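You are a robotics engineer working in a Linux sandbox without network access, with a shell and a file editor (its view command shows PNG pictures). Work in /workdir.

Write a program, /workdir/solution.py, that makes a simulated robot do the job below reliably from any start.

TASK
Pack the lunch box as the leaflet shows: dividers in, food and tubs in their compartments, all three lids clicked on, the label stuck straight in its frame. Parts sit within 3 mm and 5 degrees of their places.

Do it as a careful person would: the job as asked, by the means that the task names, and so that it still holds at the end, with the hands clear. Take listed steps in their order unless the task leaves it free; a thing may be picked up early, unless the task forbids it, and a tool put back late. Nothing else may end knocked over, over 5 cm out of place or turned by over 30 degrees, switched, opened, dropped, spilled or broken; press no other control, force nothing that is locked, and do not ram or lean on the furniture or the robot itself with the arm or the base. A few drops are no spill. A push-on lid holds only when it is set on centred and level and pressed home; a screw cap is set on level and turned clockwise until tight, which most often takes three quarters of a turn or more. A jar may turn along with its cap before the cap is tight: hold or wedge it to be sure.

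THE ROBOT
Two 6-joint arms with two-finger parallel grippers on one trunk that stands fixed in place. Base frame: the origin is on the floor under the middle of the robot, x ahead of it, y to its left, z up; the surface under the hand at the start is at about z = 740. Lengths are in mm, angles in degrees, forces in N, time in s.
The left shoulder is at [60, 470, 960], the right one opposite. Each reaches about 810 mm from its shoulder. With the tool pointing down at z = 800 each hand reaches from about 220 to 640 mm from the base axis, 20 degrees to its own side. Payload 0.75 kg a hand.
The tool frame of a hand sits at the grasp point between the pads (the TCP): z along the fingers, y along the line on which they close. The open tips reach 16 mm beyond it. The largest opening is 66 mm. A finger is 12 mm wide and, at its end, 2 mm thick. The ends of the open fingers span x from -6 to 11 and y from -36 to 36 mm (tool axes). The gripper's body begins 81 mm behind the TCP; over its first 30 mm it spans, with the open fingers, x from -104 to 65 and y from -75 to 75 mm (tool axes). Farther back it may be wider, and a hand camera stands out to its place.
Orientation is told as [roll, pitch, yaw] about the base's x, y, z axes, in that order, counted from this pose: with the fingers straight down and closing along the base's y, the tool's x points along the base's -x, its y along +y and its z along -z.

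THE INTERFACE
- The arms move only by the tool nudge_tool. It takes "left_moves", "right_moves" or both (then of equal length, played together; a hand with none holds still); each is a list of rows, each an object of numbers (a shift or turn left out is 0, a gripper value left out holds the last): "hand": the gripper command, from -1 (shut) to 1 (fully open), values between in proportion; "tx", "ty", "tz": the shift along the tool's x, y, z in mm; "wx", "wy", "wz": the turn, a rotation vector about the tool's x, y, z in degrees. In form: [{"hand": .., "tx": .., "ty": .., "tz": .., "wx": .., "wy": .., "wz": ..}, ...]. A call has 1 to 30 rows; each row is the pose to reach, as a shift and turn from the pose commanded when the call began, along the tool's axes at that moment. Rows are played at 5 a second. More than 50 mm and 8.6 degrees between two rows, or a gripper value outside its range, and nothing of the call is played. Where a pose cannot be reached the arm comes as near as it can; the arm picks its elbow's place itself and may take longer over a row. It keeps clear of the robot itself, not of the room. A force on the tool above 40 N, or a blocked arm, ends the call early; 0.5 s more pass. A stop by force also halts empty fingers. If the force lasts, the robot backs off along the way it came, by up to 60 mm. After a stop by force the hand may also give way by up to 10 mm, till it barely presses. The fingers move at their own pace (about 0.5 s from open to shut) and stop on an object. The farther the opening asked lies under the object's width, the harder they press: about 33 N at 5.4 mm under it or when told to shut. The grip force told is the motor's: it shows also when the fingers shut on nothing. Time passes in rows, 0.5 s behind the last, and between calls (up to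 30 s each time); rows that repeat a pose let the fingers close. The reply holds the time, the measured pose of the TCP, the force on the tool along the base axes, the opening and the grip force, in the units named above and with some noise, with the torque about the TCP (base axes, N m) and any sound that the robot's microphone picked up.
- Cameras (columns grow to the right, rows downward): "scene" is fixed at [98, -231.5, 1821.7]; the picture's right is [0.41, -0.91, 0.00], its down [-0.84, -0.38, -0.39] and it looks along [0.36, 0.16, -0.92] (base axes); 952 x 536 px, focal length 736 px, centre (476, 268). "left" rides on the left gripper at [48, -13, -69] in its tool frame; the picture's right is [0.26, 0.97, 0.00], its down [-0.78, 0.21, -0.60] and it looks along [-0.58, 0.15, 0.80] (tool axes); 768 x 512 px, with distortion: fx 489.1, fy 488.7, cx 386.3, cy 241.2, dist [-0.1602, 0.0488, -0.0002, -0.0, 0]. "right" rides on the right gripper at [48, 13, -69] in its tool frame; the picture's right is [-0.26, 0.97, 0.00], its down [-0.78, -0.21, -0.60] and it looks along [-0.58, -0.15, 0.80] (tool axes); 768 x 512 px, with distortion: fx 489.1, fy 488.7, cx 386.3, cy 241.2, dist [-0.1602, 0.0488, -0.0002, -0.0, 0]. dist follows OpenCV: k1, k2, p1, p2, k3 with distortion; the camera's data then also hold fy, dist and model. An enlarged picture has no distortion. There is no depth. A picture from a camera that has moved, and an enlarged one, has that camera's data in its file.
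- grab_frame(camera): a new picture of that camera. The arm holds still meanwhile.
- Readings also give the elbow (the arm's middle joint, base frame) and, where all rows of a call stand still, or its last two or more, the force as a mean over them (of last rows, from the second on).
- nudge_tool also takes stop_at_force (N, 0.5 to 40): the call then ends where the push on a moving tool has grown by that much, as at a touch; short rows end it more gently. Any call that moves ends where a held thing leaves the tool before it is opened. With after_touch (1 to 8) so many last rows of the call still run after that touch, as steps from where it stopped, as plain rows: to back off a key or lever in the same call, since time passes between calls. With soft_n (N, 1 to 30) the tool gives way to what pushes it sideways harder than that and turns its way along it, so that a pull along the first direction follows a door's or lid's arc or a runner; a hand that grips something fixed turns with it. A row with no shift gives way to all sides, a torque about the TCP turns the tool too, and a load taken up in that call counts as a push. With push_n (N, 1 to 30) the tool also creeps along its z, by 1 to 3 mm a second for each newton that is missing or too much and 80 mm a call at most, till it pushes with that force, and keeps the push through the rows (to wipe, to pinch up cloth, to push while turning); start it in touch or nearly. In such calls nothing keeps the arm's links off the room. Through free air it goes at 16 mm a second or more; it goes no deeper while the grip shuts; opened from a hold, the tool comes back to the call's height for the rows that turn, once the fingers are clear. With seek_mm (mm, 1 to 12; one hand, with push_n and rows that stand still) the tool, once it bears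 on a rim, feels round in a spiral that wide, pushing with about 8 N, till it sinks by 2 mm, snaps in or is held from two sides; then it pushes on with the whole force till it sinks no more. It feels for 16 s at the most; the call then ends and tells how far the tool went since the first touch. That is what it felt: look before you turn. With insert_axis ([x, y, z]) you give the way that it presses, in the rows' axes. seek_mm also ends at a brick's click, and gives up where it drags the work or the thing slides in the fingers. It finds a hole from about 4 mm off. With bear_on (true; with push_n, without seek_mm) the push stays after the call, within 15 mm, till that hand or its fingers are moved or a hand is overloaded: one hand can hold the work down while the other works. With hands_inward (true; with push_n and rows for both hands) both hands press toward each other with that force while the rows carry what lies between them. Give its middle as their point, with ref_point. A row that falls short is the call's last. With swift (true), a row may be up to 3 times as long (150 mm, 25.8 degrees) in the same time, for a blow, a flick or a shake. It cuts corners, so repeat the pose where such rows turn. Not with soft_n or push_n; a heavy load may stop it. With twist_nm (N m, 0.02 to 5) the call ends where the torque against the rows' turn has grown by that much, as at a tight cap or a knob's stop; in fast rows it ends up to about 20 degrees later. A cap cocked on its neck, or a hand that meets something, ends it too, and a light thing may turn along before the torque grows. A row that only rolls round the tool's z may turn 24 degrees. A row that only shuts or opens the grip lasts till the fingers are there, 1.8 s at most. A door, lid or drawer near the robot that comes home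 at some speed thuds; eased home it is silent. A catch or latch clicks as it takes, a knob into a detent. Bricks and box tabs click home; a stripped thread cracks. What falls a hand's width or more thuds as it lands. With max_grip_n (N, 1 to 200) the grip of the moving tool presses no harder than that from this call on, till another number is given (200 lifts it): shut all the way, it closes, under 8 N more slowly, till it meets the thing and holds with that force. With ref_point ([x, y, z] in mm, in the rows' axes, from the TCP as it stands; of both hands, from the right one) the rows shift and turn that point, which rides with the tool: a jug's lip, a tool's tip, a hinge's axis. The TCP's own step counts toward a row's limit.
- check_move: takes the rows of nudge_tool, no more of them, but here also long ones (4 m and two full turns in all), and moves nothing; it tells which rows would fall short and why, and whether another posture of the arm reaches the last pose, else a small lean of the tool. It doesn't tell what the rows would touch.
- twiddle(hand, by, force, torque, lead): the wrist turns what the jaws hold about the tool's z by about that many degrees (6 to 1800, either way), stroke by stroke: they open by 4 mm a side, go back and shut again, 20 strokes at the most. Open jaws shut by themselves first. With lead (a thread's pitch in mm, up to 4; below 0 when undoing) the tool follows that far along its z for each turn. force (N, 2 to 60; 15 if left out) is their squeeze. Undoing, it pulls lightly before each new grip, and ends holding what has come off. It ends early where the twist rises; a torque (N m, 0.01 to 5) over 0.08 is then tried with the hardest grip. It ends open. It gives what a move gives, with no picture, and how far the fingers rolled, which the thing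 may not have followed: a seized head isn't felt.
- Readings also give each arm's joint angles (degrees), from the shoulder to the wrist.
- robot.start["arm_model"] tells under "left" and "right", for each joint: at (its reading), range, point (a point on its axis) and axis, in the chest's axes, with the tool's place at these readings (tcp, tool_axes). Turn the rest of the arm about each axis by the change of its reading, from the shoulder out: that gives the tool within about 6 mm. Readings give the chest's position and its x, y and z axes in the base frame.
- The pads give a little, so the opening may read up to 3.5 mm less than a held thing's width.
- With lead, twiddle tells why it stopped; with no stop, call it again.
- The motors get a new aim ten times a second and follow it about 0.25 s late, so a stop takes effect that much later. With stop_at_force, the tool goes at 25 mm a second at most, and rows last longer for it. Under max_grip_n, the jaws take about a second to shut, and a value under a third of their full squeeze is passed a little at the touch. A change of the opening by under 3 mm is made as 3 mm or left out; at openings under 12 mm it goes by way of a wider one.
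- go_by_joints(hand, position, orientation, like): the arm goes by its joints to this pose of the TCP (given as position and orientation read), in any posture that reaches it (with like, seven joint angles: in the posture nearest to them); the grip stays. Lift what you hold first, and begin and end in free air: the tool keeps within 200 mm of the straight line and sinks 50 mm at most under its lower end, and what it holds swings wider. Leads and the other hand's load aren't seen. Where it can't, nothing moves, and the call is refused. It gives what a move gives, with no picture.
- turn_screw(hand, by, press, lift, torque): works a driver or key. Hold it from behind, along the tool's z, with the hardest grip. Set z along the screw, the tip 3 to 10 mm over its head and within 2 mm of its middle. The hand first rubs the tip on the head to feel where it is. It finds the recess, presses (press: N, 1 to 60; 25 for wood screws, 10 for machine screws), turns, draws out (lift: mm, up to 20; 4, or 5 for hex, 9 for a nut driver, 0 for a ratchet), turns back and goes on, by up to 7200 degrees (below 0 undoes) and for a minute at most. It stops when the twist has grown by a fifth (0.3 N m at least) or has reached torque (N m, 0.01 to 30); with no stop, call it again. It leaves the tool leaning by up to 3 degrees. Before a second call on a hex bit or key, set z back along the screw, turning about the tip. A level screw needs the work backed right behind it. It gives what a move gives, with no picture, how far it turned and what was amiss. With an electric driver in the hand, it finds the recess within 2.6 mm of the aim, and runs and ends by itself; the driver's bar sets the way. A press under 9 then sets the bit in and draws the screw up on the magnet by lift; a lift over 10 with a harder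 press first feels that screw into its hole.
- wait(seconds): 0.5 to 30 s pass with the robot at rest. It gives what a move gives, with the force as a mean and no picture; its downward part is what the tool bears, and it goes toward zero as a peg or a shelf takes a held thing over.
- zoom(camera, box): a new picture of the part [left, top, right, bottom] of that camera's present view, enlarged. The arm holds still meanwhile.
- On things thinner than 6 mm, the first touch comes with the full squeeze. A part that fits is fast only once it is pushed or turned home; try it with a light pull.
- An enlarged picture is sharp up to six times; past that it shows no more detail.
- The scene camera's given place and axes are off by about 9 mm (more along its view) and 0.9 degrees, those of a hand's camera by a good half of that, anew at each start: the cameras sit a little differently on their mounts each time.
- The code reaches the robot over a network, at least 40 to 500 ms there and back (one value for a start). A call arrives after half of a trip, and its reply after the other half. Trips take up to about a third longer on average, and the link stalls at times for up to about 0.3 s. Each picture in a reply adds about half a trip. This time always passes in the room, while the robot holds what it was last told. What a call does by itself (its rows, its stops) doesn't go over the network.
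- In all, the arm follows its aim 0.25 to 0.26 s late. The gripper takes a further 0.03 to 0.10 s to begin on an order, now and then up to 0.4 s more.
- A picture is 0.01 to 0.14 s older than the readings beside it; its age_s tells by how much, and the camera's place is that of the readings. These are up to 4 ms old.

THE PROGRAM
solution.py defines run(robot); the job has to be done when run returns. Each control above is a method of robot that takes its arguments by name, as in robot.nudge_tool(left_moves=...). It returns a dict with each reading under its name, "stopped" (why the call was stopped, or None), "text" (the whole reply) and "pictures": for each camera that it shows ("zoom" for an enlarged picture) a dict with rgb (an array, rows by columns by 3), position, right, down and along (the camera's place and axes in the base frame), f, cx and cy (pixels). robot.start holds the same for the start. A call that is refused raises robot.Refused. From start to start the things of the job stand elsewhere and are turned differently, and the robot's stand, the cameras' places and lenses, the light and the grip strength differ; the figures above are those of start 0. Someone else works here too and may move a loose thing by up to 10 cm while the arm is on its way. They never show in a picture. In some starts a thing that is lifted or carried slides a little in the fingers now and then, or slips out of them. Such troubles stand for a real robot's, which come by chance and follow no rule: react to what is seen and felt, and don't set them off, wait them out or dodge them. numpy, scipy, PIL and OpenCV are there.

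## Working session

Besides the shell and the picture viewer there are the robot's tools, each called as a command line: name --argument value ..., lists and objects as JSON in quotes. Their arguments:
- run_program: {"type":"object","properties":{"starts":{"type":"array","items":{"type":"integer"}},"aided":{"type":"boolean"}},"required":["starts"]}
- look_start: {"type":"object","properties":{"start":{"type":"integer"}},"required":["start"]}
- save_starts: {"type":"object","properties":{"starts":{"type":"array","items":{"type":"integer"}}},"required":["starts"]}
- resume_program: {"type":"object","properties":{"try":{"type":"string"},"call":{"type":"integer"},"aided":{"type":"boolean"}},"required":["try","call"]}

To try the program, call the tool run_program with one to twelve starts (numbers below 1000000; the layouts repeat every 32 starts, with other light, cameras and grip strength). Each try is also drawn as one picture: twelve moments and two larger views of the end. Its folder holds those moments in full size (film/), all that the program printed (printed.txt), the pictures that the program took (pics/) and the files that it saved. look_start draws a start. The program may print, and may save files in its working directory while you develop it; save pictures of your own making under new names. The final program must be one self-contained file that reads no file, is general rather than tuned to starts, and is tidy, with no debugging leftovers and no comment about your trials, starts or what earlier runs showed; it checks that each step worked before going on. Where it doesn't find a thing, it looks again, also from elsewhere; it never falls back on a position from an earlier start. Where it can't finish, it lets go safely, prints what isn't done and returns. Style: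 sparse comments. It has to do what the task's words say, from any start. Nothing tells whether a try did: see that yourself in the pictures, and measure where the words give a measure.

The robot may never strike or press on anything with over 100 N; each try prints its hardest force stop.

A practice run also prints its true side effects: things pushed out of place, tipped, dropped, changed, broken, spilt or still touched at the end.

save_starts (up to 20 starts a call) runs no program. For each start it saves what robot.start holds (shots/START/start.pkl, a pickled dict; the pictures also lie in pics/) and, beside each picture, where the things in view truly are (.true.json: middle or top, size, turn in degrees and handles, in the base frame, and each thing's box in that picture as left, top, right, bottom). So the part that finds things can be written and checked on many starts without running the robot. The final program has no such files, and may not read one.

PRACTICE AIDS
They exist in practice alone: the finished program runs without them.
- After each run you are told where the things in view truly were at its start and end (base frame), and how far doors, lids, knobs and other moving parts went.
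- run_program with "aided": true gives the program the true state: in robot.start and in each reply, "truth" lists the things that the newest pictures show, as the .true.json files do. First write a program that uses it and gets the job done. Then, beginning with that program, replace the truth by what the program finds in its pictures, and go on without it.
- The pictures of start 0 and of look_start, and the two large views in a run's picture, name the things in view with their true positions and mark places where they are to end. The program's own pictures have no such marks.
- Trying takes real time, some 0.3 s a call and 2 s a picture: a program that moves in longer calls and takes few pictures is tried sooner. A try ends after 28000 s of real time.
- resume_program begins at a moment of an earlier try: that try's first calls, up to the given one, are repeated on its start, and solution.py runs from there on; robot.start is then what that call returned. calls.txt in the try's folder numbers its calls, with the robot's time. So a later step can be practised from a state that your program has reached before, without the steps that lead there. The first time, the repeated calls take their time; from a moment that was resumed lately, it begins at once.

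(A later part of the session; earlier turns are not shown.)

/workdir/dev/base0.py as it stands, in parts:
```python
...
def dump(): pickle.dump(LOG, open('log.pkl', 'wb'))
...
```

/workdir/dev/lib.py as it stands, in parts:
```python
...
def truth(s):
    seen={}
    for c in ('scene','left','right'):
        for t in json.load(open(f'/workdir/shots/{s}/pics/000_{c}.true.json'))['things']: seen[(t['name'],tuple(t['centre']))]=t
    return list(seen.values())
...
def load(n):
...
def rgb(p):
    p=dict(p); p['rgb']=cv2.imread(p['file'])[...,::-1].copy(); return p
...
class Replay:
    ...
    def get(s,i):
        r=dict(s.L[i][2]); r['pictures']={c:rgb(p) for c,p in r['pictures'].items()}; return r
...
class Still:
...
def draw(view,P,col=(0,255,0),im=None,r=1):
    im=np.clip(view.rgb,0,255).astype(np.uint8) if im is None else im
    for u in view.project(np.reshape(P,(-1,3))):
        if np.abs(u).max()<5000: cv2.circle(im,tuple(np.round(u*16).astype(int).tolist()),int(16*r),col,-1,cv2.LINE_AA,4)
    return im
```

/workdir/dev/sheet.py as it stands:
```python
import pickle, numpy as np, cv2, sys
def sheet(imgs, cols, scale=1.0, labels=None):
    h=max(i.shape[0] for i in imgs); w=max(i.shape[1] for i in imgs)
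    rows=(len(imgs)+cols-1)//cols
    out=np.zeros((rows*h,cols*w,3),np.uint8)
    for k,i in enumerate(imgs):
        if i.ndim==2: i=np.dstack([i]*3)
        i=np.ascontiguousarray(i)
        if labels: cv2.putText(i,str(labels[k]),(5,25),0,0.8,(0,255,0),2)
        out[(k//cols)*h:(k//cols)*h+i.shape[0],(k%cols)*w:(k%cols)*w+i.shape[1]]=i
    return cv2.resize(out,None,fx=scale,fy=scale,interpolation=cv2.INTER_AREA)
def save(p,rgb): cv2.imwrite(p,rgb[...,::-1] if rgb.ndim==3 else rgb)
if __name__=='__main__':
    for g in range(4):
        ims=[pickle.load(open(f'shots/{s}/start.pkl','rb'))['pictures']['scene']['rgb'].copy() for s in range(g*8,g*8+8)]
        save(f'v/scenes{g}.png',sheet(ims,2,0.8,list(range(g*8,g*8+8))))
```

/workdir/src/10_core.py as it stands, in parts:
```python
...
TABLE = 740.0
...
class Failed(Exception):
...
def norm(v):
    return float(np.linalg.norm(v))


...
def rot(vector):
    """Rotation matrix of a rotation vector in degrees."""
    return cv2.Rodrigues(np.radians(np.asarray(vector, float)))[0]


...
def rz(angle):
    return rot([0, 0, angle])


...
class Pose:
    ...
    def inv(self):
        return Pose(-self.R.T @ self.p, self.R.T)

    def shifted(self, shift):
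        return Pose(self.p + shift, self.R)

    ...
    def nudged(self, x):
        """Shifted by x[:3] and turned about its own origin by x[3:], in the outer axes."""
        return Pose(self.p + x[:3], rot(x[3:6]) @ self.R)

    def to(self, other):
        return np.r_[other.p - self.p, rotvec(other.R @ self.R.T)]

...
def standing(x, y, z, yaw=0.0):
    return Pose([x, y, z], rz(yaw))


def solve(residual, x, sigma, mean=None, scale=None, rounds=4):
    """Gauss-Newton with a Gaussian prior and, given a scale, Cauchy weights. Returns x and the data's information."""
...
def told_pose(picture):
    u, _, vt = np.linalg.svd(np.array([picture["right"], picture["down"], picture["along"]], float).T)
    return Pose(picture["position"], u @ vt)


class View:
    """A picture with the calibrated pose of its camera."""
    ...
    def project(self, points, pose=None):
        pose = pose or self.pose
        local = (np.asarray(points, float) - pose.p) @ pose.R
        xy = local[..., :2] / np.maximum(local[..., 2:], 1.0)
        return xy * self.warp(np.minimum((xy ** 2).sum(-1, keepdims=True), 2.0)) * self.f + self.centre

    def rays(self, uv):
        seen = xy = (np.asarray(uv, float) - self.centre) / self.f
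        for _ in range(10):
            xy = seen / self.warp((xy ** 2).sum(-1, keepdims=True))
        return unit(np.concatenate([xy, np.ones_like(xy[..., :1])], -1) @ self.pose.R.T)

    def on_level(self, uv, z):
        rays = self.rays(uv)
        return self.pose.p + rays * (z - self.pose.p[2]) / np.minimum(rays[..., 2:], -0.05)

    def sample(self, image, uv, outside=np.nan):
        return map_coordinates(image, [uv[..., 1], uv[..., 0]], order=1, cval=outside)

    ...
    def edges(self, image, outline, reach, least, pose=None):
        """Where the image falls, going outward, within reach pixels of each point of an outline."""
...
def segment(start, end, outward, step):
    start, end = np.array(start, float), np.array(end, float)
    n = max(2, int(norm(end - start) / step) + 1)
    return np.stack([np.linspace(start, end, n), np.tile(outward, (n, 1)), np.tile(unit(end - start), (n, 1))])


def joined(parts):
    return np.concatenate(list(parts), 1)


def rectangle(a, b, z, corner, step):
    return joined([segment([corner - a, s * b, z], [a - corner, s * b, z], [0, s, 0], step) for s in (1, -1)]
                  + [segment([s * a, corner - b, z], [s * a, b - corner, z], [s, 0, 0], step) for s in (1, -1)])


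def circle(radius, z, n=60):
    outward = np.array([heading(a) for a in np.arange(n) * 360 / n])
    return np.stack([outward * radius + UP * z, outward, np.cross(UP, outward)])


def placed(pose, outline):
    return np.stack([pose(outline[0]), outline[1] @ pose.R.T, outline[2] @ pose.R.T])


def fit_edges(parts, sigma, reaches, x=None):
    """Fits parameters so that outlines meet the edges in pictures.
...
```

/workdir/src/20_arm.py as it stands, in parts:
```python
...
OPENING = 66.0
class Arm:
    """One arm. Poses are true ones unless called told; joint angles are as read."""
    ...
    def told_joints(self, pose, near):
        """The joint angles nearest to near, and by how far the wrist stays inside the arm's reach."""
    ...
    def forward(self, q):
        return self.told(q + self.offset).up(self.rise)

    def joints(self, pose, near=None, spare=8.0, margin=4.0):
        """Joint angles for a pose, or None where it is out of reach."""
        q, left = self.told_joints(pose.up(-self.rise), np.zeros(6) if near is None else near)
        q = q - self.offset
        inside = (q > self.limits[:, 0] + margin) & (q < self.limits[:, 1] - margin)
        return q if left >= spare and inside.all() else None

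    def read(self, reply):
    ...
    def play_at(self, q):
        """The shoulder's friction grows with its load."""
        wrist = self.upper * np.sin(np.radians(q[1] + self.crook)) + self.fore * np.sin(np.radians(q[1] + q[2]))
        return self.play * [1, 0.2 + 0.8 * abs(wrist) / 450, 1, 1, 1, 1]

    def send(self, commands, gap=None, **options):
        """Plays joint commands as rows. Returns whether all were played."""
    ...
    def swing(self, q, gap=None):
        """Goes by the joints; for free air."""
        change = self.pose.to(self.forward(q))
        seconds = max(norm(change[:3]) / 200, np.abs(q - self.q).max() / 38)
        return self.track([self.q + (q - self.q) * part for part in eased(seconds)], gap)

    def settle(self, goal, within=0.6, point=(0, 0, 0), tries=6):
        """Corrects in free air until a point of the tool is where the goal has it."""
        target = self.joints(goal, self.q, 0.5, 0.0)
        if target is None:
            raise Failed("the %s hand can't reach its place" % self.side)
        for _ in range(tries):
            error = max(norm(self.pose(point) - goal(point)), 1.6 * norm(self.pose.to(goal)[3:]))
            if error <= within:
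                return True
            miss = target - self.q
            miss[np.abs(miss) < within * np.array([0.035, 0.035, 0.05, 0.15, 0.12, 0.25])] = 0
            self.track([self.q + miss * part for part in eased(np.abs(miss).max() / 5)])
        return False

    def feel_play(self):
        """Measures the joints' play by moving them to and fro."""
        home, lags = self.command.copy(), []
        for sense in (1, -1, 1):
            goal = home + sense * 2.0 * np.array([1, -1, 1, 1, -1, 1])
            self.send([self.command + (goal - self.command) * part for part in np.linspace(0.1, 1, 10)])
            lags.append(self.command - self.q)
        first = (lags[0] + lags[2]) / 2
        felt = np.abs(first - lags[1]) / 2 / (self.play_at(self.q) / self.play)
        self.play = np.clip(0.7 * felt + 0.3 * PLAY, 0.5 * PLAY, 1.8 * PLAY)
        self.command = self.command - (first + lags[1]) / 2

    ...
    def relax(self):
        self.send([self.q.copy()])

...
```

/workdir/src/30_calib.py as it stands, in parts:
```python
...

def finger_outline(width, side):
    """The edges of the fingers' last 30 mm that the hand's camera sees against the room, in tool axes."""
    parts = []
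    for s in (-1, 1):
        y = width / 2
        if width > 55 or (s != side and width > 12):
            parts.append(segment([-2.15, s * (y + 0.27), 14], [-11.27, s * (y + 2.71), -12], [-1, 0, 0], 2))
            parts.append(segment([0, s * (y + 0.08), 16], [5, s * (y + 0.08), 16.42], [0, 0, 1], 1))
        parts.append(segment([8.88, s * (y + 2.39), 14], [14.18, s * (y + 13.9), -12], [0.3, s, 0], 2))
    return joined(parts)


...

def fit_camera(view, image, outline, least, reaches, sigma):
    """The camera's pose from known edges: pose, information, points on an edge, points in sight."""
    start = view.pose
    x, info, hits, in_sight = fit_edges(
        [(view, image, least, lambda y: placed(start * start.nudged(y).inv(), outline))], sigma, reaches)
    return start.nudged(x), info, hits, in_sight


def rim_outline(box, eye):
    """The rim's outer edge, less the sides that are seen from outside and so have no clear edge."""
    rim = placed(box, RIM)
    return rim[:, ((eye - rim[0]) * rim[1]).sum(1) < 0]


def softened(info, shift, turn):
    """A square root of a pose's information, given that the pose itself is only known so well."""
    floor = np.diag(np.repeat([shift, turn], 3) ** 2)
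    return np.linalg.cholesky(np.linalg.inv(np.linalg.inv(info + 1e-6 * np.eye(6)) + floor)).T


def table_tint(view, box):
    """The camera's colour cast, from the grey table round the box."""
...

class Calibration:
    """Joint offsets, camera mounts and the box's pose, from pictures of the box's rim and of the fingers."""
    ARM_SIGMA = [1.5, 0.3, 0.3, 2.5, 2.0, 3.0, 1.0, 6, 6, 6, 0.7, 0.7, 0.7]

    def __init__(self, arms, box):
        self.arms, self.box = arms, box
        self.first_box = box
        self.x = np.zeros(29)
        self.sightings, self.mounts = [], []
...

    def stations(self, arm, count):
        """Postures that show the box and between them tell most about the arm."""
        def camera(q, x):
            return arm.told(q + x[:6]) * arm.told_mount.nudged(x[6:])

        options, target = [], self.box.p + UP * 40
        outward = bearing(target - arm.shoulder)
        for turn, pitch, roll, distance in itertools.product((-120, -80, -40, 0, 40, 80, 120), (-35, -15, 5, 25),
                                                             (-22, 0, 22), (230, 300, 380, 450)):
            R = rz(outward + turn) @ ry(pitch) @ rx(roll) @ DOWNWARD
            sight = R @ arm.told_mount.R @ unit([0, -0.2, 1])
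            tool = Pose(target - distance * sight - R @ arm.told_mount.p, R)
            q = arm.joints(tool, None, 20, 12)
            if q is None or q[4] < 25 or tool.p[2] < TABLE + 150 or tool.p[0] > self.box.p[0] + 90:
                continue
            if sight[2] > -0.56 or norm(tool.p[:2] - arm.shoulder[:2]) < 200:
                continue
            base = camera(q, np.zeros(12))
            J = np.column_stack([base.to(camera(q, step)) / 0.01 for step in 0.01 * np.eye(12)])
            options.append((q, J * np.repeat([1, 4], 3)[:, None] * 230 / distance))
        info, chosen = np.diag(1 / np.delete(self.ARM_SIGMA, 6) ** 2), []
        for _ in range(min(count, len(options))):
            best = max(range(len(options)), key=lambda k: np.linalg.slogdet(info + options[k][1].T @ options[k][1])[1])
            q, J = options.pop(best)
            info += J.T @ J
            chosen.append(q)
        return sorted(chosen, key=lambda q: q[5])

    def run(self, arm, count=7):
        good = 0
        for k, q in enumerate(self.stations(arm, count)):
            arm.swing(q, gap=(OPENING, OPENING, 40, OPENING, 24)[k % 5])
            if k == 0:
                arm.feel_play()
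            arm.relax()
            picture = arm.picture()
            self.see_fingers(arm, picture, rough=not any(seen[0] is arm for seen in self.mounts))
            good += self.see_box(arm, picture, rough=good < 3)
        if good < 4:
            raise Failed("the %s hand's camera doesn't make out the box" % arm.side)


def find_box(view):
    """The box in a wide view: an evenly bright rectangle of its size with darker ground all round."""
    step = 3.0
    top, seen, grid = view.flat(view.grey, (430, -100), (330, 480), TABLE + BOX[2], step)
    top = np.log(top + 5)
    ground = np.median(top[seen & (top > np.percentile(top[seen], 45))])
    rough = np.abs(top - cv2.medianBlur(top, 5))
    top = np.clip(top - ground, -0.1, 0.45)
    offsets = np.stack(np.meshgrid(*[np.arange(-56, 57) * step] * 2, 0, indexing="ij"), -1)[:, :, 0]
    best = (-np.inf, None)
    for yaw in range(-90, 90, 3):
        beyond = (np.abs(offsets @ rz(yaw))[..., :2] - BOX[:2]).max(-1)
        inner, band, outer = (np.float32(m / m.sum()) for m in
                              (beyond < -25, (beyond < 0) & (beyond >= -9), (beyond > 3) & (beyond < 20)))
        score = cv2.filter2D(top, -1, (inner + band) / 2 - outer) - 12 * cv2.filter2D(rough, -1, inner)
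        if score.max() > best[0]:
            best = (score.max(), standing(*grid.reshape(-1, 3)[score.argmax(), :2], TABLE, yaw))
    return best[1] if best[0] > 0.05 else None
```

```bash
cd /workdir; python3 - <<'E'
import re
s=open('src/20_arm.py').read()
a=s.index('    def settle(self'); b=s.index('    def feel_play')
s=s[:a]+'''    def settle(self, goal, within=0.8, point=(0, 0, 0), height=1.2, turn=0.8, tries=12):
        """Corrects in free air until a point of the tool is where the goal has it.

        Joints that have arrived are left in the middle of their play, where they keep still.
        """
        target = self.joints(goal, self.q, 0.5, 0.0)
        if target is None:
            raise Failed("the %s hand can't reach its place" % self.side)
        stuck = np.zeros(6)
        for k in range(tries + 1):
            start, play, at = self.q, self.play_at(self.q), self.pose(point)
            error, slack = goal(point) - at, 1 + 0.07 * k
            if max(norm(error[:2]) / within, abs(error[2]) / height, norm(self.pose.to(goal)[3:]) / turn) <= slack:
                return True
            if k == tries:
                return False
            J = np.column_stack([(self.forward(start + step)(point) - at) / 0.01 for step in 0.01 * np.eye(6)])
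            miss = target - start
            miss[3:] *= np.abs(miss[3:]) > 0.6 * turn
            rest = error - J @ miss
            miss[:3] += np.linalg.solve(J[:, :3].T @ J[:, :3] + 2 * np.eye(3), J[:, :3].T @ rest)
            effect = np.linalg.norm(J * np.array([1 / within, 1 / within, 1 / height])[:, None], axis=0)
            sense = np.sign(miss) * (np.abs(miss) * np.maximum(effect, 1 / turn) > 0.4)
            lead = np.maximum(sense * (self.command - start) + 0.25 * play * (stuck == sense), 0.6 * play)
            self.send([start + 0.8 * miss * np.abs(sense) + sense * np.minimum(lead, 2.2 * play)])
            stuck = sense * (sense * (self.q - start) < 0.3 * np.abs(miss))

'''+s[b:]
open('src/20_arm.py','w').write(s)

s=open('src/30_calib.py').read()
a=s.index('def finger_outline'); b=s.index('def fit_camera')
s=s[:a]+'''def finger_outline():
    """The edges of the open fingers' last 30 mm that the hand's camera sees against the room, in tool axes."""
    parts, y = [], OPENING / 2
    for s in (-1, 1):
        parts.append(segment([-2.15, s * (y + 0.27), 14], [-11.27, s * (y + 2.71), -12], [-1, 0, 0], 2))
        parts.append(segment([0, s * (y + 0.08), 16], [5, s * (y + 0.08), 16.42], [0, 0, 1], 1))
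        parts.append(segment([8.88, s * (y + 2.39), 14], [14.18, s * (y + 13.9), -12], [0.3, s, 0], 2))
    return joined(parts)


def signed_distance(mask):
    mask = mask.astype(np.uint8)
    return cv2.distanceTransform(1 - mask, cv2.DIST_L2, 5) - cv2.distanceTransform(mask, cv2.DIST_L2, 5)


def dark_mask(view):
    level = cv2.blur(view.rgb.max(2), (3, 3))
    return cv2.dilate((level < 0.27 * np.percentile(level, 80)).astype(np.uint8), np.ones((5, 5))) > 0


def best_shifts(view, image, outline, reach, turn, count=1):
    """The poses of the camera that best lay an outline on the picture's edges, by trying all."""
    smooth = cv2.GaussianBlur(image, (0, 0), 3.5)
    clear = cv2.erode((~view.hidden).astype(np.uint8), np.ones((11, 11)), borderValue=0)
    clear[[0, -1]] = clear[:, [0, -1]] = 0
    grad = [cv2.Sobel(smooth, cv2.CV_32F, 1 - k, k) * clear for k in (0, 1)]
    cap = np.percentile(np.hypot(*grad), 98.5)
    shifts = np.array(list(itertools.product(np.arange(-reach, reach + 1, 4), repeat=2)))
    found = []
    for roll, ahead in itertools.product(np.arange(-turn, turn + 0.1, 1.5), np.array([-1.5, 0, 1.5]) * turn):
        pose = view.pose * Pose([0, 0, ahead], rz(roll))
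        uv = view.project(outline[0], pose)
        normal = view.edges(image, outline, 1, 0, pose)[2]
        col, row = np.moveaxis(np.clip(np.round(uv + shifts[:, None]), 0, view.size - 1).astype(int), -1, 0)
        score = np.clip(-grad[0][row, col] * normal[:, 0] - grad[1][row, col] * normal[:, 1], -cap / 2, cap).sum(1)
        du, dv = np.degrees(shifts[score.argmax()] / view.f)
        found.append((score.max(), pose * Pose(R=rot([dv, -du, 0]))))
    return [pose for _, pose in sorted(found, key=lambda entry: -entry[0])[:count]]


'''+s[b:]
a=s.index('class Calibration'); b=s.index('    def stations')
s=s[:a]+'''def sight_rim(view, box, reach=0, turn=0.0):
    """Where the camera is if the box stands as given: pose and information, or None."""
    outline, start, best = rim_outline(box, view.pose.p), view.pose, (0, None)
    for guess in best_shifts(view, view.grey, outline, reach, turn, 4) if reach else [start]:
        view.pose = guess
        view.pose = fit_camera(view, view.grey, outline, 3, (12, 6), [6, 6, 6, 1.2, 1.2, 1.2])[0]
        pose, info, hits, in_sight = fit_camera(view, view.grey, outline, 3, (4, 2), [15, 15, 15, 3, 3, 3])
        if hits > max(35, 0.75 * in_sight, best[0]):
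            best = (hits, (pose, info))
    view.pose = start
    return best[1]


class Calibration:
    """Joint offsets, camera mounts and the box's pose, from pictures of the box's rim and of the fingers."""
    ARM_SIGMA = [1.5, 0.3, 0.3, 2.5, 2.0, 3.0, 1.0, 6, 6, 6, 0.7, 0.7, 0.7]

    def __init__(self, arms, box):
        self.arms, self.box = arms, box
        self.first_box = box
        self.x = np.zeros(29)
        self.sightings, self.mounts = {}, {}

    def apply(self, x):
        for arm, part in zip(self.arms, (x[:13], x[13:26])):
            arm.offset, arm.rise, arm.mount = part[:6], part[6], arm.told_mount.nudged(part[7:])
        self.box = self.first_box.nudged(np.r_[x[26:28], 0, 0, 0, x[28]])

    def errors(self, x):
        self.apply(x)
        errors = []
        for (arm, _), (q, seen, axes, weight) in self.sightings.items():
            error = seen.to(self.box.inv() * arm.forward(q) * arm.mount)
            errors.append(weight @ np.r_[axes @ error[:3], axes @ error[3:]])
        return np.array(errors + [weight @ seen.to(arm.mount) for arm, (seen, weight) in self.mounts.items()])

    def update(self):
        self.x = solve(lambda x: self.errors(x).ravel(), self.x, 2 * self.ARM_SIGMA + [20, 20, 2], scale=3.0)[0]
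        self.apply(self.x)

    def see_fingers(self, arm, pictures):
        """The fingers are what stays dark in all pictures."""
        view, outline = View(pictures[0], arm.told_mount), finger_outline()
        level = np.max([picture["rgb"].max(2) for picture in pictures], 0).astype(np.float32)
        cut = 0.55 * np.percentile(level, 80)
        distance, sigma = signed_distance(cv2.blur(level, (3, 3)) < cut), [6, 6, 6, 0.7, 0.7, 0.7]
        x = np.zeros(6)
        for scale in (40.0, 10.0, 3.0):
            x = solve(lambda y: view.sample(distance, view.project(outline[0], arm.told_mount.nudged(y)), 0) / scale,
                      x, sigma, scale=1.0, rounds=8)[0]
        view.pose = arm.told_mount.nudged(x)
        pose, info, hits, _ = fit_camera(view, -np.minimum(level, 1.25 * cut), outline, 4, (5, 3, 2), sigma)
        if hits < 0.7 * outline.shape[1]:
            raise Failed("the %s hand's camera doesn't make out the fingers" % arm.side)
        self.mounts[arm] = (pose, softened(info, 0.1, 0.07))

    def see_box(self, arm, key, q, picture, reach, turn):
        view = View(picture, arm.forward(q) * arm.mount)
        view.hidden = dark_mask(view)
        seen = sight_rim(view, self.box, reach, turn)
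        self.sightings.pop((arm, key), None)
        if seen:
            arm.white = table_tint(View(picture, seen[0]), self.box)
            self.sightings[arm, key] = (q, self.box.inv() * seen[0], self.box.R, softened(4 * seen[1], 0.25, 0.08))

    def fit(self, arm, shots):
        """Returns how many of the pictures agree with the result."""
        self.see_fingers(arm, [picture for _, picture in shots])
        self.update()
        for reach, turn in ((108, 7.5), (40, 3.0), (0, 0)):
            for key, (q, picture) in enumerate(shots):
                self.see_box(arm, key, q, picture, reach, turn)
            self.update()
        errors = np.linalg.norm(self.errors(self.x), axis=1)
        return sum(key[0] is arm and error < 7 for key, error in zip(self.sightings, errors))

'''+s[b:]
a=s.index('    def run(self, arm'); b=s.index('def find_box')
s=s[:a]+'''    def run(self, arm, count=7):
        shots = []
        for q in self.stations(arm, count):
            arm.swing(q, gap=OPENING)
            if not shots:
                arm.feel_play()
            arm.relax()
            picture = arm.picture()
            shots.append((arm.q, picture))
        return self.fit(arm, shots) >= count - 2


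'''+s[b:]
open('src/30_calib.py','w').write(s)
E
cat > /tmp/a.py <<'E'
exec(open('/workdir/dev/lib.py').read())
import time
for run,s in (('007',2),('006',3),('005_start0',0),('005_start12',12),('005_start3',3)):
    R=Replay(run); arms=[Arm(R,'right'),Arm(R,'left')]; A=dict(zip(('right','left'),arms))
    t=[t for t in truth(s) if t['name']=='cream lunch box'][0]
    box=standing(t['centre'][0]+8,t['centre'][1]-9,TABLE,t['yaw']+1)
    shots={'left':[],'right':[]}
    for i,(name,kw,r) in enumerate(R.L):
        if 'left_position' in r:
            for a in arms: a.read(r)
        if name=='grab_frame' and kw['camera'] in A:
            a=A[kw['camera']]; p=R.get(i)['pictures'][a.side]
            q=a.told_joints(told_pose(p)*a.told_mount.inv(),a.q)[0]
            if a.width>65 and len(shots[a.side])<(7 if run!='007' else 5): shots[a.side].append((q,p))
    cal=Calibration(arms,box)
    for a in arms:
        if len(shots[a.side])<3: continue
        t0=time.time()
        try: print(run,a.side,cal.fit(a,shots[a.side]),'of',len(shots[a.side]),'%.1fs'%(time.time()-t0),a.told_mount.to(cal.mounts[a][0]))
        except Failed as e: print(e)
    print(cal.x[:13],'\n',cal.x[13:26],'\n',cal.box.p,cal.box.yaw,t['centre'],t['yaw'],'\n',np.linalg.norm(cal.errors(cal.x),axis=1))
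E
python3 /tmp/a.py
```

```text
007 right 5 of 5 3.5s [ 4.04  6.58 -5.97 -0.45  0.08  0.05]
007 left 5 of 5 3.2s [-3.73 -5.38 13.64 -0.03 -0.29 -0.88]
[ 0.96 -0.24  0.46 -1.48 -1.94 -2.09  0.27  4.02  6.21 -6.09 -0.62  0.07 -0.05] 
 [-0.23  0.   -0.29  0.05  0.4  -0.17 -0.   -3.76 -5.23 13.53  0.12 -0.21 -0.78] 
 [ 351.04 -178.23  740.  ] -85.87401574317758 [348.0, -179.0, 765.0] -86.0 
 [1.5  0.81 1.48 1.18 1.04 1.44 0.42 0.86 1.72 0.97 1.23 1.37]Traceback (most recent call last):
  File "/tmp/a.py", line 4, in <module>
    R=Replay(run); arms=[Arm(R,'right'),Arm(R,'left')]; A=dict(zip(('right','left'),arms))
  File "<string>", line 30, in __init__
  File "<string>", line 15, in load
FileNotFoundError: [Errno 2] No such file or directory: '/workdir/runs/006_start3/log.pkl'
```

```bash
cd /workdir; ls runs/006_start3 runs/005_start0; grep -n "pkl" dev/cal*.py dev/base0.py dev/vis0.py | head; cat dev/cal0.py | head -30
```

```text
runs/005_start0:
calls.txt
film
film.png
log.pkl
pics
printed.txt
solution.py

runs/006_start3:
calls.txt
dev.txt
film
film.png
pics
printed.txt
solution.py
dev/cal0.py:5:    L=pickle.load(open(f'/workdir/runs/{run}/log.pkl','rb')); st=L[0]['r']; K=Kin(st,'right')
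dev/cal0.py:23:pickle.dump(D,open('/workdir/dev/cal0.pkl','wb'))
dev/cal1.py:3:D=pickle.load(open('/workdir/dev/cal0.pkl','rb'))
dev/cal2.py:3:D=pickle.load(open('/workdir/dev/cal0.pkl','rb'))
dev/base0.py:43:def dump(): pickle.dump(LOG, open('log.pkl', 'wb'))
dev/vis0.py:60:    L = pickle.load(open('/workdir/runs/004_start0/log.pkl', 'rb')); ims = []
dev/vis0.py:71:        st = pickle.load(open(f'/workdir/shots/{s}/start.pkl', 'rb')); cam = Cam(st['pictures']['right']); Rt = rpy(*st['right_orientation'])
import sys; sys.path.insert(0,'/workdir/dev')
from vis0 import *
D={}
for run in ('005_start0','005_start3','005_start12'):
    L=pickle.load(open(f'/workdir/runs/{run}/log.pkl','rb')); st=L[0]['r']; K=Kin(st,'right')
    b=[t for t in st['truth'] if 'cream' in t['name']][0]; T=(*b['centre'][:2],b['yaw'])
    rows=[]; M=[]; lastq=None; prevq=None
    for i,e in enumerate(L):
        if e['kind']=='move' and e['side']=='right':
            prevq=lastq; lastq=np.array(e['r']['right_joint angles'])[J6]; cp,cR=e['cp'],e['cR']
        if e['kind']=='pic' and e['tag']=='':
            cam=Cam(e['pic']); C0,R0_=cam.C.copy(),cam.R.copy()
            r0,r1=e['r'],L[i+1]['r']
            p=(np.array(r0['right_position'])+r1['right_position'])/2; R=rpy(*((np.array(r0['right_orientation'])+r1['right_orientation'])/2))
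            M.append(np.r_[R.T@(C0-p),vr(R.T@R0_)])
            P,ok,q,n,r=fitbox(cam,T)
            rows.append(dict(C0=C0,R0=R0_,C=cam.C,R=cam.R,q=np.array(r0['right_joint angles'])[J6],n=ok.sum(),res=np.median(abs(r)),P=P[ok],uv=q[ok],nn=n[ok],dq=lastq-prevq,pic={k:(v if k!='rgb' else None) for k,v in e['pic'].items()},f=np.r_[r0['right_ft_force'],r0['right_ft_torque']],cp=cp,cR=cR))
    M=np.array(M); print(run,M.mean(0).round(3).tolist(),M.std(0),[(r['n'],round(r['res'],2)) for r in rows if r['res']>.1 or r['n']<60])
    m=M.mean(0)
    for r in rows:
        R=r['R0']@rv(m[3:]).T; r['q']=K.ik(r['C0']-R@m[:3],R,r['q'])
    D[run]=dict(K=K,rows=rows,m=m,T=T)
pickle.dump(D,open('/workdir/dev/cal0.pkl','wb'))
```

```bash
cd /workdir; cat > /tmp/a.py <<'E'
exec(open('/workdir/dev/lib.py').read())
import time
for run,s in (('005_start0',0),('005_start12',12),('005_start3',3)):
  L=pickle.load(open(f'/workdir/runs/{run}/log.pkl','rb'))
  R=Still(start(s))
  allshots=None
  for part in range(4):
    arms=[Arm(R,'right'),Arm(R,'left')]; a=arms[0]
    t=[t for t in truth(s) if t['name']=='cream lunch box'][0]
    box=standing(t['centre'][0]+8,t['centre'][1]-9,TABLE,t['yaw']+1)
    shots=[]
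    for e in L:
        if e['kind']=='pic' and e['tag']=='':
            a.read(e['r']); p=e['pic']
            if a.width>65: shots.append((a.told_joints(told_pose(p)*a.told_mount.inv(),a.q)[0],p))
    if part<3: shots=shots[part::3]
    cal=Calibration(arms,box); t0=time.time()
    try: print(run,a.side,cal.fit(a,shots),'of',len(shots),'%.1fs'%(time.time()-t0),a.told_mount.to(cal.mounts[a][0]))
    except Failed as e: print(e)
    print('  ',cal.x[:13],cal.box.p[:2]-t['centre'][:2],round(cal.box.yaw-t['yaw'],2),np.linalg.norm(cal.errors(cal.x),axis=1).max().round(1))
E
python3 /tmp/a.py
```

```text
005_start0 right 9 of 9 5.7s [ 8.86  5.34 -3.06 -0.36 -0.1  -0.11]
   [-0.25 -0.02 -0.22  1.31  1.93 -4.57  0.46  9.04  5.   -3.11 -0.52 -0.17 -0.22] [-6.09  2.27] -0.07 1.6
005_start0 right 9 of 9 5.9s [ 9.15  4.77 -3.14 -0.51 -0.19 -0.37]
   [-0.23 -0.06 -0.11  1.33  1.83 -4.32  0.75  9.02  4.68 -3.22 -0.54 -0.14 -0.39] [-6.28  2.41] -0.12 2.8
005_start0 right 8 of 8 5.8s [ 8.92  5.34 -3.18 -0.32 -0.1  -0.14]
   [-0.22 -0.02 -0.11  1.34  1.79 -4.45  0.98  9.17  5.11 -3.27 -0.5  -0.16 -0.26] [-6.32  2.35] -0.15 2.2
005_start0 right 26 of 26 16.5s [ 9.06  5.02 -2.92 -0.42 -0.2  -0.26]
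   [-0.24 -0.02 -0.15  1.33  1.84 -4.43  0.94  9.12  4.87 -3.09 -0.52 -0.16 -0.33] [-6.16  2.32] -0.1 3.0
005_start12 right 9 of 9 6.2s [ 4.65 -0.52 -4.34  0.22  0.24 -0.58]
   [-0.32 -0.2   0.07  3.48  0.08 -2.36  0.72  4.69 -0.9  -4.41  0.05  0.28 -0.66] [-4.05  6.45] 0.27 1.8
005_start12 right 9 of 9 5.9s [ 4.66 -0.64 -4.39  0.15  0.25 -0.6 ]
   [-0.34 -0.21  0.05  3.46  0.12 -2.42  0.57  4.68 -0.89 -4.42  0.05  0.31 -0.65] [-4.11  6.37] 0.3 2.1
005_start12 right 8 of 8 5.3s [ 4.65 -0.44 -4.36  0.22  0.24 -0.54]
   [-0.35 -0.11 -0.02  3.43  0.14 -2.49  0.79  4.69 -0.88 -4.47  0.04  0.28 -0.63] [-3.5   6.22] 0.36 2.4
005_start12 right 26 of 26 17.2s [ 4.66 -0.66 -4.28  0.15  0.23 -0.61]
   [-0.34 -0.18  0.07  3.45  0.08 -2.46  1.05  4.72 -0.95 -4.25  0.05  0.29 -0.65] [-3.91  6.23] 0.34 2.6
005_start3 right 9 of 9 5.7s [ 7.55 -1.27 -3.7  -0.25  0.22 -0.19]
   [-0.01  0.2  -0.13 -0.4   0.53  3.19  1.22  7.66 -1.82 -3.77 -0.55  0.11 -0.37] [-0.08 -1.  ] 0.11 1.8
005_start3 right 9 of 9 5.4s [ 7.65 -1.66 -3.63 -0.36  0.18 -0.35]
   [-0.02  0.06 -0.03 -0.41  0.53  3.23  0.66  7.49 -2.   -3.68 -0.55  0.13 -0.46] [ 0.06 -1.16] 0.16 2.2
005_start3 right 8 of 8 5.3s [ 7.69 -1.29 -3.74 -0.25  0.13 -0.2 ]
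   [ 0.03  0.15 -0.05 -0.38  0.48  3.34  1.07  7.6  -1.92 -3.87 -0.55  0.11 -0.39] [-0.25 -0.73] 0.02 2.0
005_start3 right 26 of 26 16.0s [ 7.64 -1.63 -3.62 -0.37  0.19 -0.32]
   [ 0.01  0.15 -0.07 -0.39  0.5   3.32  1.29  7.43 -1.95 -3.68 -0.56  0.12 -0.44] [-0.18 -0.82] 0.07 2.6
```

```bash
cd /workdir; cat > dev/surv.py <<'E'
exec(open('/workdir/dev/lib.py').read())
R=Replay('007'); arms=[Arm(R,'right'),Arm(R,'left')]; A=dict(zip(('right','left'),arms))
if os.path.exists('/workdir/dev/cal007.pkl'):
    x=pickle.load(open('/workdir/dev/cal007.pkl','rb')); cal=Calibration(arms,standing(356,-188,TABLE,-85)); cal.apply(x)
else:
    shots={'left':[],'right':[]}
    for i,(name,kw,r) in enumerate(R.L):
        if 'left_position' in r:
            for a in arms: a.read(r)
        if name=='grab_frame' and kw['camera'] in A:
            a=A[kw['camera']]; p=R.get(i)['pictures'][a.side]
            q=a.told_joints(told_pose(p)*a.told_mount.inv(),a.q)[0]
            if len(shots[a.side])<7: shots[a.side].append((q,p,a.width))
    cal=Calibration(arms,standing(356,-188,TABLE,-85))
    sf=cal.see_fingers
    for a in arms:
        cal.see_fingers=lambda arm,pics: sf(arm,[p for _,p,w in shots[arm.side] if w>65])
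        print(cal.fit(a,[s[:2] for s in shots[a.side]]))
    pickle.dump(cal.x,open('/workdir/dev/cal007.pkl','wb'))
V={}
for s in pickle.load(open('/workdir/runs/007_start2/shots.pkl','rb')):
    if s[1] is None: continue
    a=A['left' if s[0][:4] in ('radi','roun','tray','grip') else 'right']
    q=a.told_joints(told_pose(s[1])*a.told_mount.inv(),np.zeros(6))[0]
    V[s[0]]=View(s[1],a.forward(q)*a.mount)
    if len(s)>3: V[s[0]].tool=Pose(*s[3])
def tri(obs):
    M=np.zeros((3,3)); b=np.zeros(3)
    for t,uv in obs:
        d=V[t].rays(np.array(uv,float)); P=np.eye(3)-np.outer(d,d); M+=P; b+=P@V[t].pose.p
    X=np.linalg.solve(M,b); return X,[round(norm(V[t].project(X)-uv),1) for t,uv in obs]
E
cat > /tmp/a.py <<'E'
exec(open('/workdir/dev/surv.py').read())
print(cal.box.p,cal.box.yaw)
# frame corners (outer): picks from sheet, zoom pictures
o=np.array([768,0]);
fa=[('bigAz',(1082-768,87)),('bigCz',(1213-768,1097-1024))]
print(tri([('bigAz',(1082-768,87)),('bigBz',(1053-768,732-512))]))
print(tri([('bigAz',(1145-768,268)),('bigBz',(1266-768,732-512))]))
print(tri([('bigAz',(1276-768,225)),('bigBz',(1283-768,557-512))]))
print(tri([('bigAz',(1225-768,34)),('bigBz',(1038-768,556-512))]))
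E
python3 /tmp/a.py
```

```text
7
7
[ 351.36 -177.99  740.  ] -85.92639967681349
(array([ 283.68, -520.4 ,  752.52]), [0.1, 0.1])
(array([ 367.82, -512.16,  751.64]), [1.0, 1.2])
(array([ 361.13, -448.25,  750.55]), [0.4, 0.5])
(array([ 277.37, -456.33,  753.13]), [0.1, 0.1])
```

```bash
cd /workdir; cat > /tmp/a.py <<'E'
exec(open('/workdir/dev/surv.py').read())
lid0=standing(322.5,-484.2,752,95.7)
def flip(o): return np.stack([o[0],-o[1],o[2]])
def frame(x,tags=None):
    P=lid0.nudged(np.r_[x[:3],0,0,x[3]])
    return placed(P,joined([rectangle(32+x[4],42+x[5],0,2,1),flip(rectangle(32+x[4]-2-x[6],42+x[5]-2-x[6],0,2,1))]))
x,info,h,n=fit_edges([(V[t],V[t].grey,3,frame) for t in ('bigAz','bigBz','bigCz')],[5]*7,(8,4,2,2))
print(x,h,n)
P=lid0.nudged(np.r_[x[:3],0,0,x[3]])
for t in ('bigAz','bigBz','bigCz'):
    v=V[t]; o=frame(x); p,_,h,n=fit_camera(v,v.grey,o,3,(4,2,2),[2,2,2,.2,.2,.2]); print(v.pose.to(p),h,n); V[t[:-1]].pose=v.pose=p
def boxw(a0,a1,b,z0,z1):
    c=[(a0,-b),(a1,-b),(a1,b),(a0,b)]; out=[]
    for i in range(4):
        for z in (z0,z1): out.append(np.linspace([*c[i],z],[*c[(i+1)%4],z],12))
        out.append(np.linspace([*c[i],z0],[*c[i],z1],4))
    return np.concatenate(out)
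ims=[]
for t in ('bigAz','bigBz','bigCz'):
    v=V[t]; im=np.clip((v.rgb-90)*3,0,255).astype(np.uint8)
    for s in (-1,1): draw(v,P(boxw(s*70.5,s*84.5,35,0,12)),im=im,r=0.8)
    draw(v,P(boxw(-127,127,92.5,-11.5,0)),(255,0,0),im=im)
    ims.append(im)
save('v/s1.png',sheet(ims,2,1.0))
E
python3 /tmp/a.py
```

```text
Traceback (most recent call last):
  File "/tmp/a.py", line 7, in <module>
    x,info,h,n=fit_edges([(V[t],V[t].grey,3,frame) for t in ('bigAz','bigBz','bigCz')],[5]*7,(8,4,2,2))
               ~~~~~~~~~^^^^^^^^^^^^^^^^^^^^^^^^^^^^^^^^^^^^^^^^^^^^^^^^^^^^^^^^^^^^^^^^^^^^^^^^^^^^^^^
  File "<string>", line 252, in fit_edges
  File "<string>", line 112, in solve
  File "<string>", line 246, in residual
IndexError: boolean index did not match indexed array along axis 0; size of axis is 548 but size of corresponding boolean axis is 552
```

View /workdir/v/s1.png

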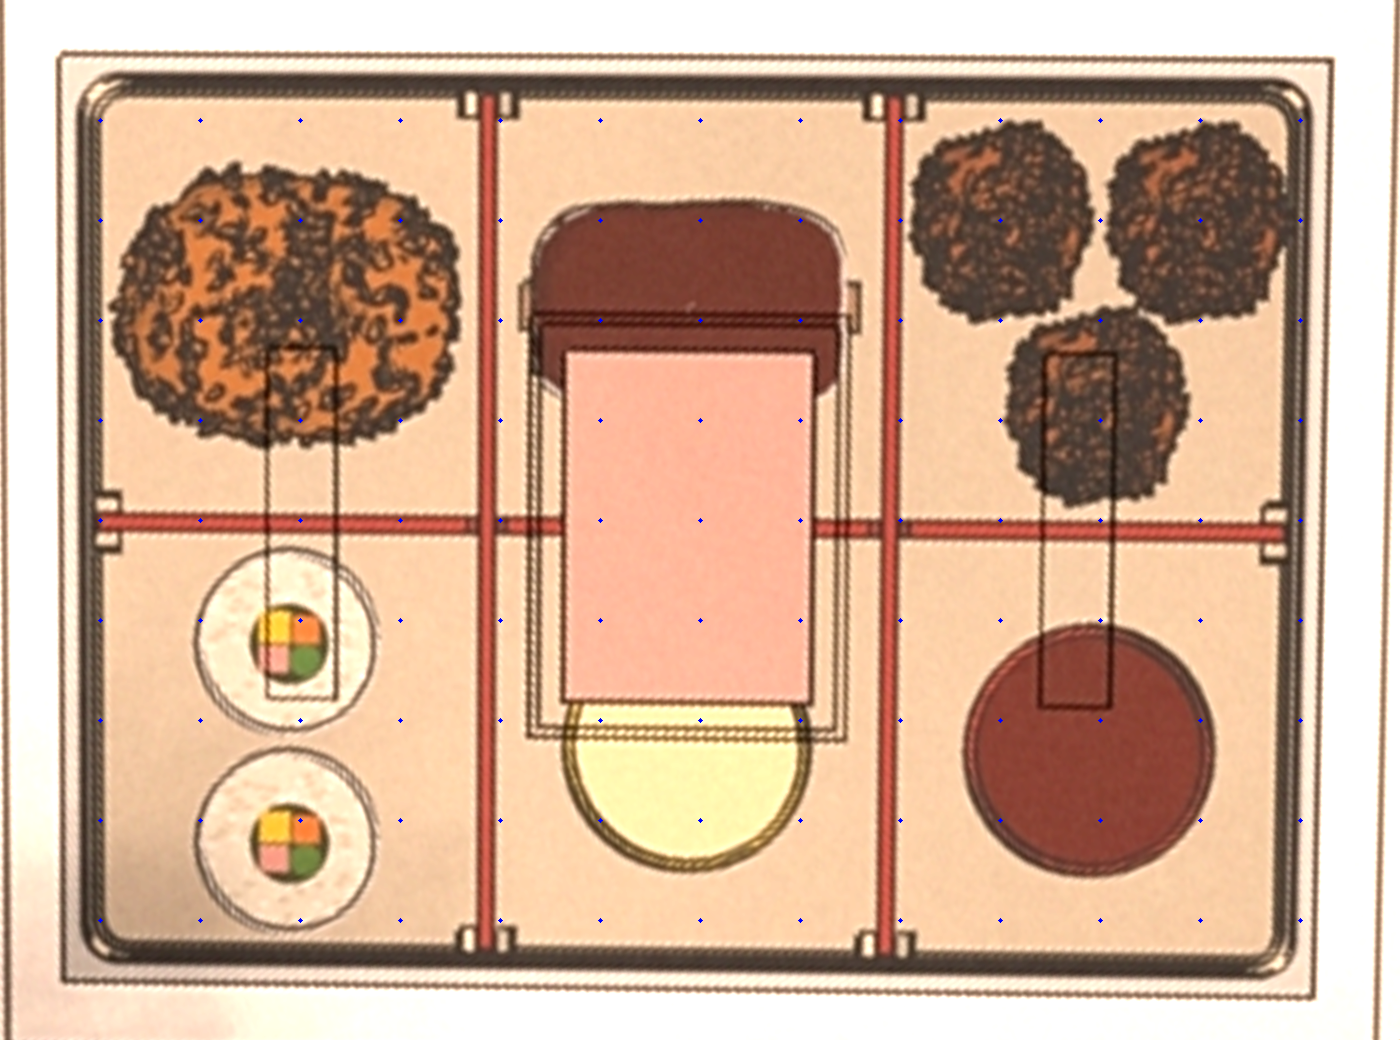

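```bash
cd /workdir; python3 - <<'E'
s=open('/tmp/a.py').read()
s=s.replace("    return placed(P,joined([rectangle(32+x[4],42+x[5],0,2,1),flip(rectangle(32+x[4]-2-x[6],42+x[5]-2-x[6],0,2,1))]))",
"""    a=rectangle(32,42,0,2,1); b=flip(rectangle(30,40,0,2,1))
    a[0]*=[1+x[4]/32,1+x[5]/42,1]; b[0]*=[1+(x[4]-x[6])/30,1+(x[5]-x[6])/40,1]
    return placed(P,joined([a,b]))""")
open('/tmp/a.py','w').write(s)
E
python3 /tmp/a.py
```

```text
[-0.31  0.    0.23  0.19  0.14  0.15  0.17] 1656 1656
[-0.18  0.07  0.03  0.02 -0.03  0.02] 552 552
[-0.01 -0.04 -0.08 -0.    0.   -0.03] 552 552
[-0.26 -0.15 -0.06  0.02 -0.07  0.  ] 552 552
```

View /workdir/v/s1.png

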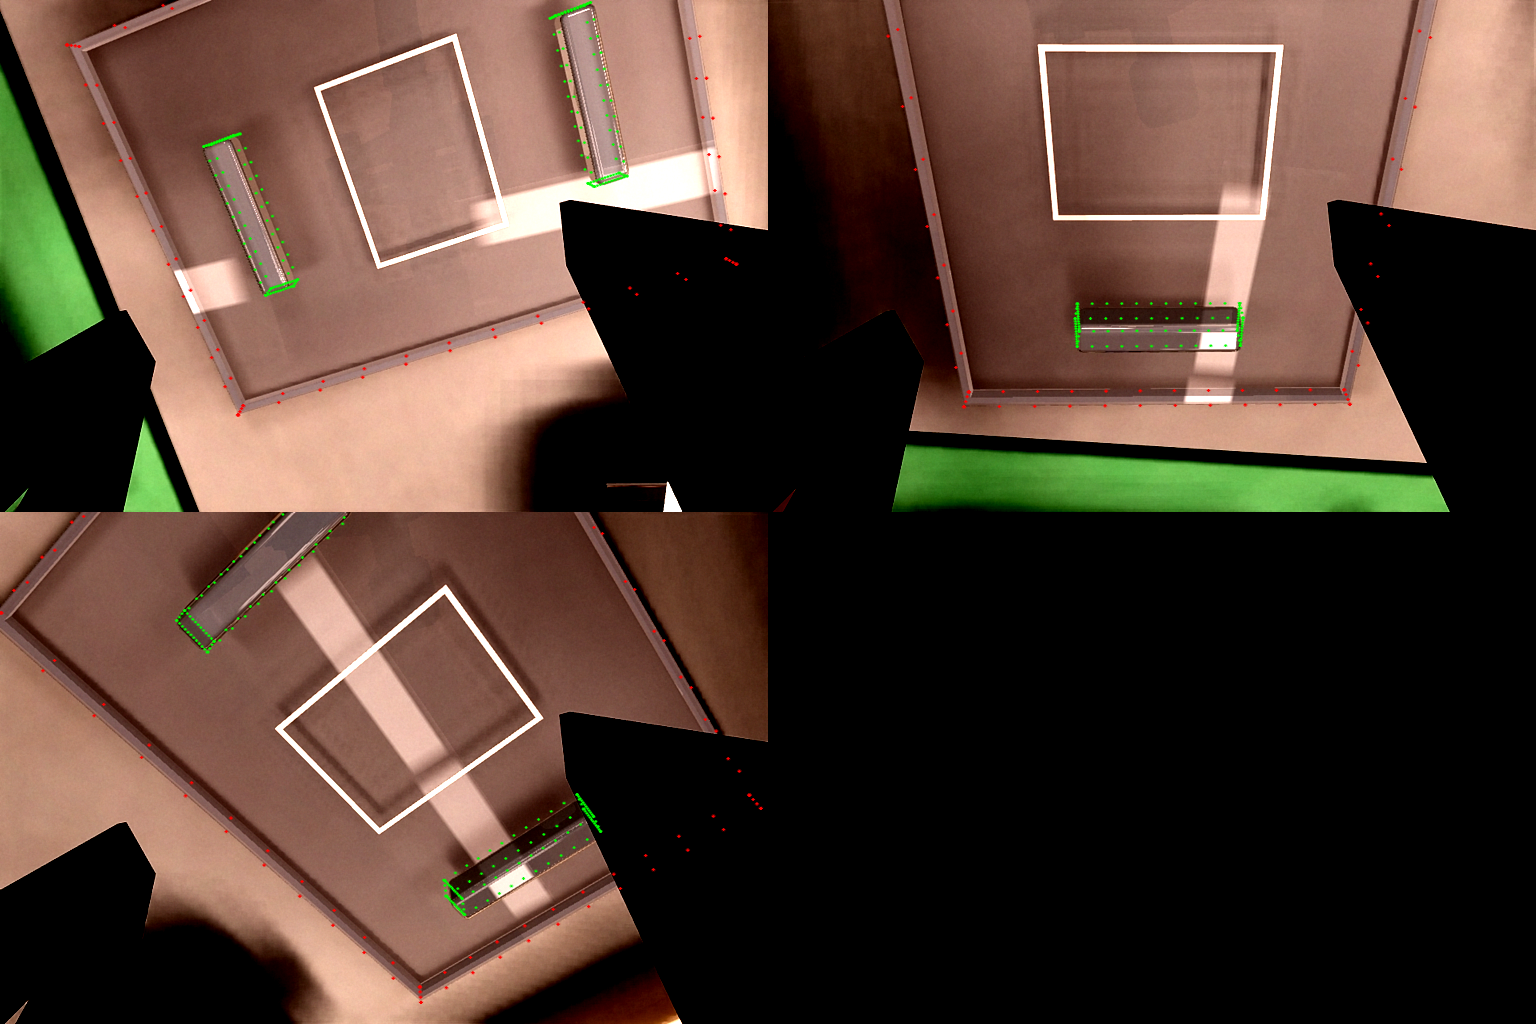

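```bash
cd /workdir; cat > /tmp/a.py <<'E'
exec(open('/workdir/dev/surv.py').read())
l0=standing(485,-386,815.5,-101)
def lab(x): return placed(l0.nudged(x),rectangle(25,35,0,2,1))
img=lambda v:v.rgb.max(2)
x,info,h,n=fit_edges([(V[t],img(V[t]),5,lab) for t in ('labelAz','labelBz','labelCz')],[5]*6,(20,8,4,2,2))
P=l0.nudged(x); print(P.p,P.yaw,P.tilt,x,h,n)
I=P.inv()
print('bar front top', I(tri([('labelAz',(867-768,207)),('labelBz',(960-768,877-512)),('labelCz',(928-768,1262-1024))])[0]), I(tri([('labelAz',(1477-768,179)),('labelBz',(1350-768,572-512)),('labelCz',(1392-768,1250-1024))])[0]))
print('bar back', I(tri([('labelAz',(873-768,254)),('labelBz',(972-768,895-512)),('labelCz',(928-768,1287-1024))])[0]))
print('top back corners', I(tri([('labelA',(280,328)),('labelC',(274,1218-1024))])[0]),I(tri([('labelA',(525,322)),('labelB',(590,655-512))])[0]))
print('top front corners', I(V['labelAz'].on_level(np.array([824-768,262.]),815)), I(V['labelAz'].on_level(np.array([1526-768,235.]),815)))
print('base', I(V['bigA'].on_level(np.array([503,281.]),740)),I(V['bigA'].on_level(np.array([494,395.]),740)), I(V['bigA'].on_level(np.array([524,330.]),815)),I(V['bigA'].on_level(np.array([508,453.]),815)))
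B=cal.box
for t in ('slotA','slotB'):
    v=V[t]; v.hidden=dark_mask(v); r=sight_rim(v,B); print(t,r and v.pose.to(r[0]))
Bi=B.inv()
print('rackA long notch etc')
# side views in the divider plane
d0=standing(567,-133.2,766,-89)
def plane(v,Pp,a,b,k=6):
    u,w=np.meshgrid(np.arange(-a,a,1/k),np.arange(b[1],b[0],-1/k))
    g=Pp(np.stack([u,0*u,w],-1)); return cv2.remap(v.rgb,v.project(g).astype(np.float32),None,cv2.INTER_CUBIC).clip(0,255).astype(np.uint8)
ims=[plane(V['rackAz'],d0.shifted([-1.5,0,0]),128,(-26,26)),plane(V['slotA'],d0.shifted([-71.5,-1.2,0]),128,(-26,26))]
# walls
ims.append(plane(V['slotAz'],B*Pose([0,80.5,25]),128,(-26,26)))
ims.append(plane(V['slotBz'],B*Pose([-115,0,25],rz(90)),128,(-26,26)))
for im in ims:
    for xx in range(-120,121,10):
        for zz in range(-20,21,10): cv2.circle(im,((xx+128)*6,(26-zz)*6),1,(0,255,0) if xx or zz else (0,0,255),-1)
save('v/s1.png',sheet(ims,1,1.0))
E
python3 /tmp/a.py
```

```text
[ 486.73 -383.66  816.  ] -100.71763333763558 0.41792830583418195 [ 1.73  2.34  0.5   0.18 -0.38  0.28] 611 684
bar front top [ 49.48 -10.35  -2.38] [-50.18 -10.44  -2.51]
bar back [50.04 -4.34 -0.82]
top back corners [ 58.92 105.63  -3.34] [-57.94 103.29  -1.95]
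top front corners [57.93 -2.34 -0.73] [-58.34  -1.72  -1.24]
base [ 58.32  -0.13 -75.75] [ 59.15 110.42 -76.39] [58.06 -3.06 -0.73] [ 60.28 102.57  -1.34]
slotA [-0.11  0.24 -0.14  0.02 -0.15  0.01]
slotB [ 0.39  0.71 -0.3  -0.06  0.11  0.  ]
rackA long notch etc
```

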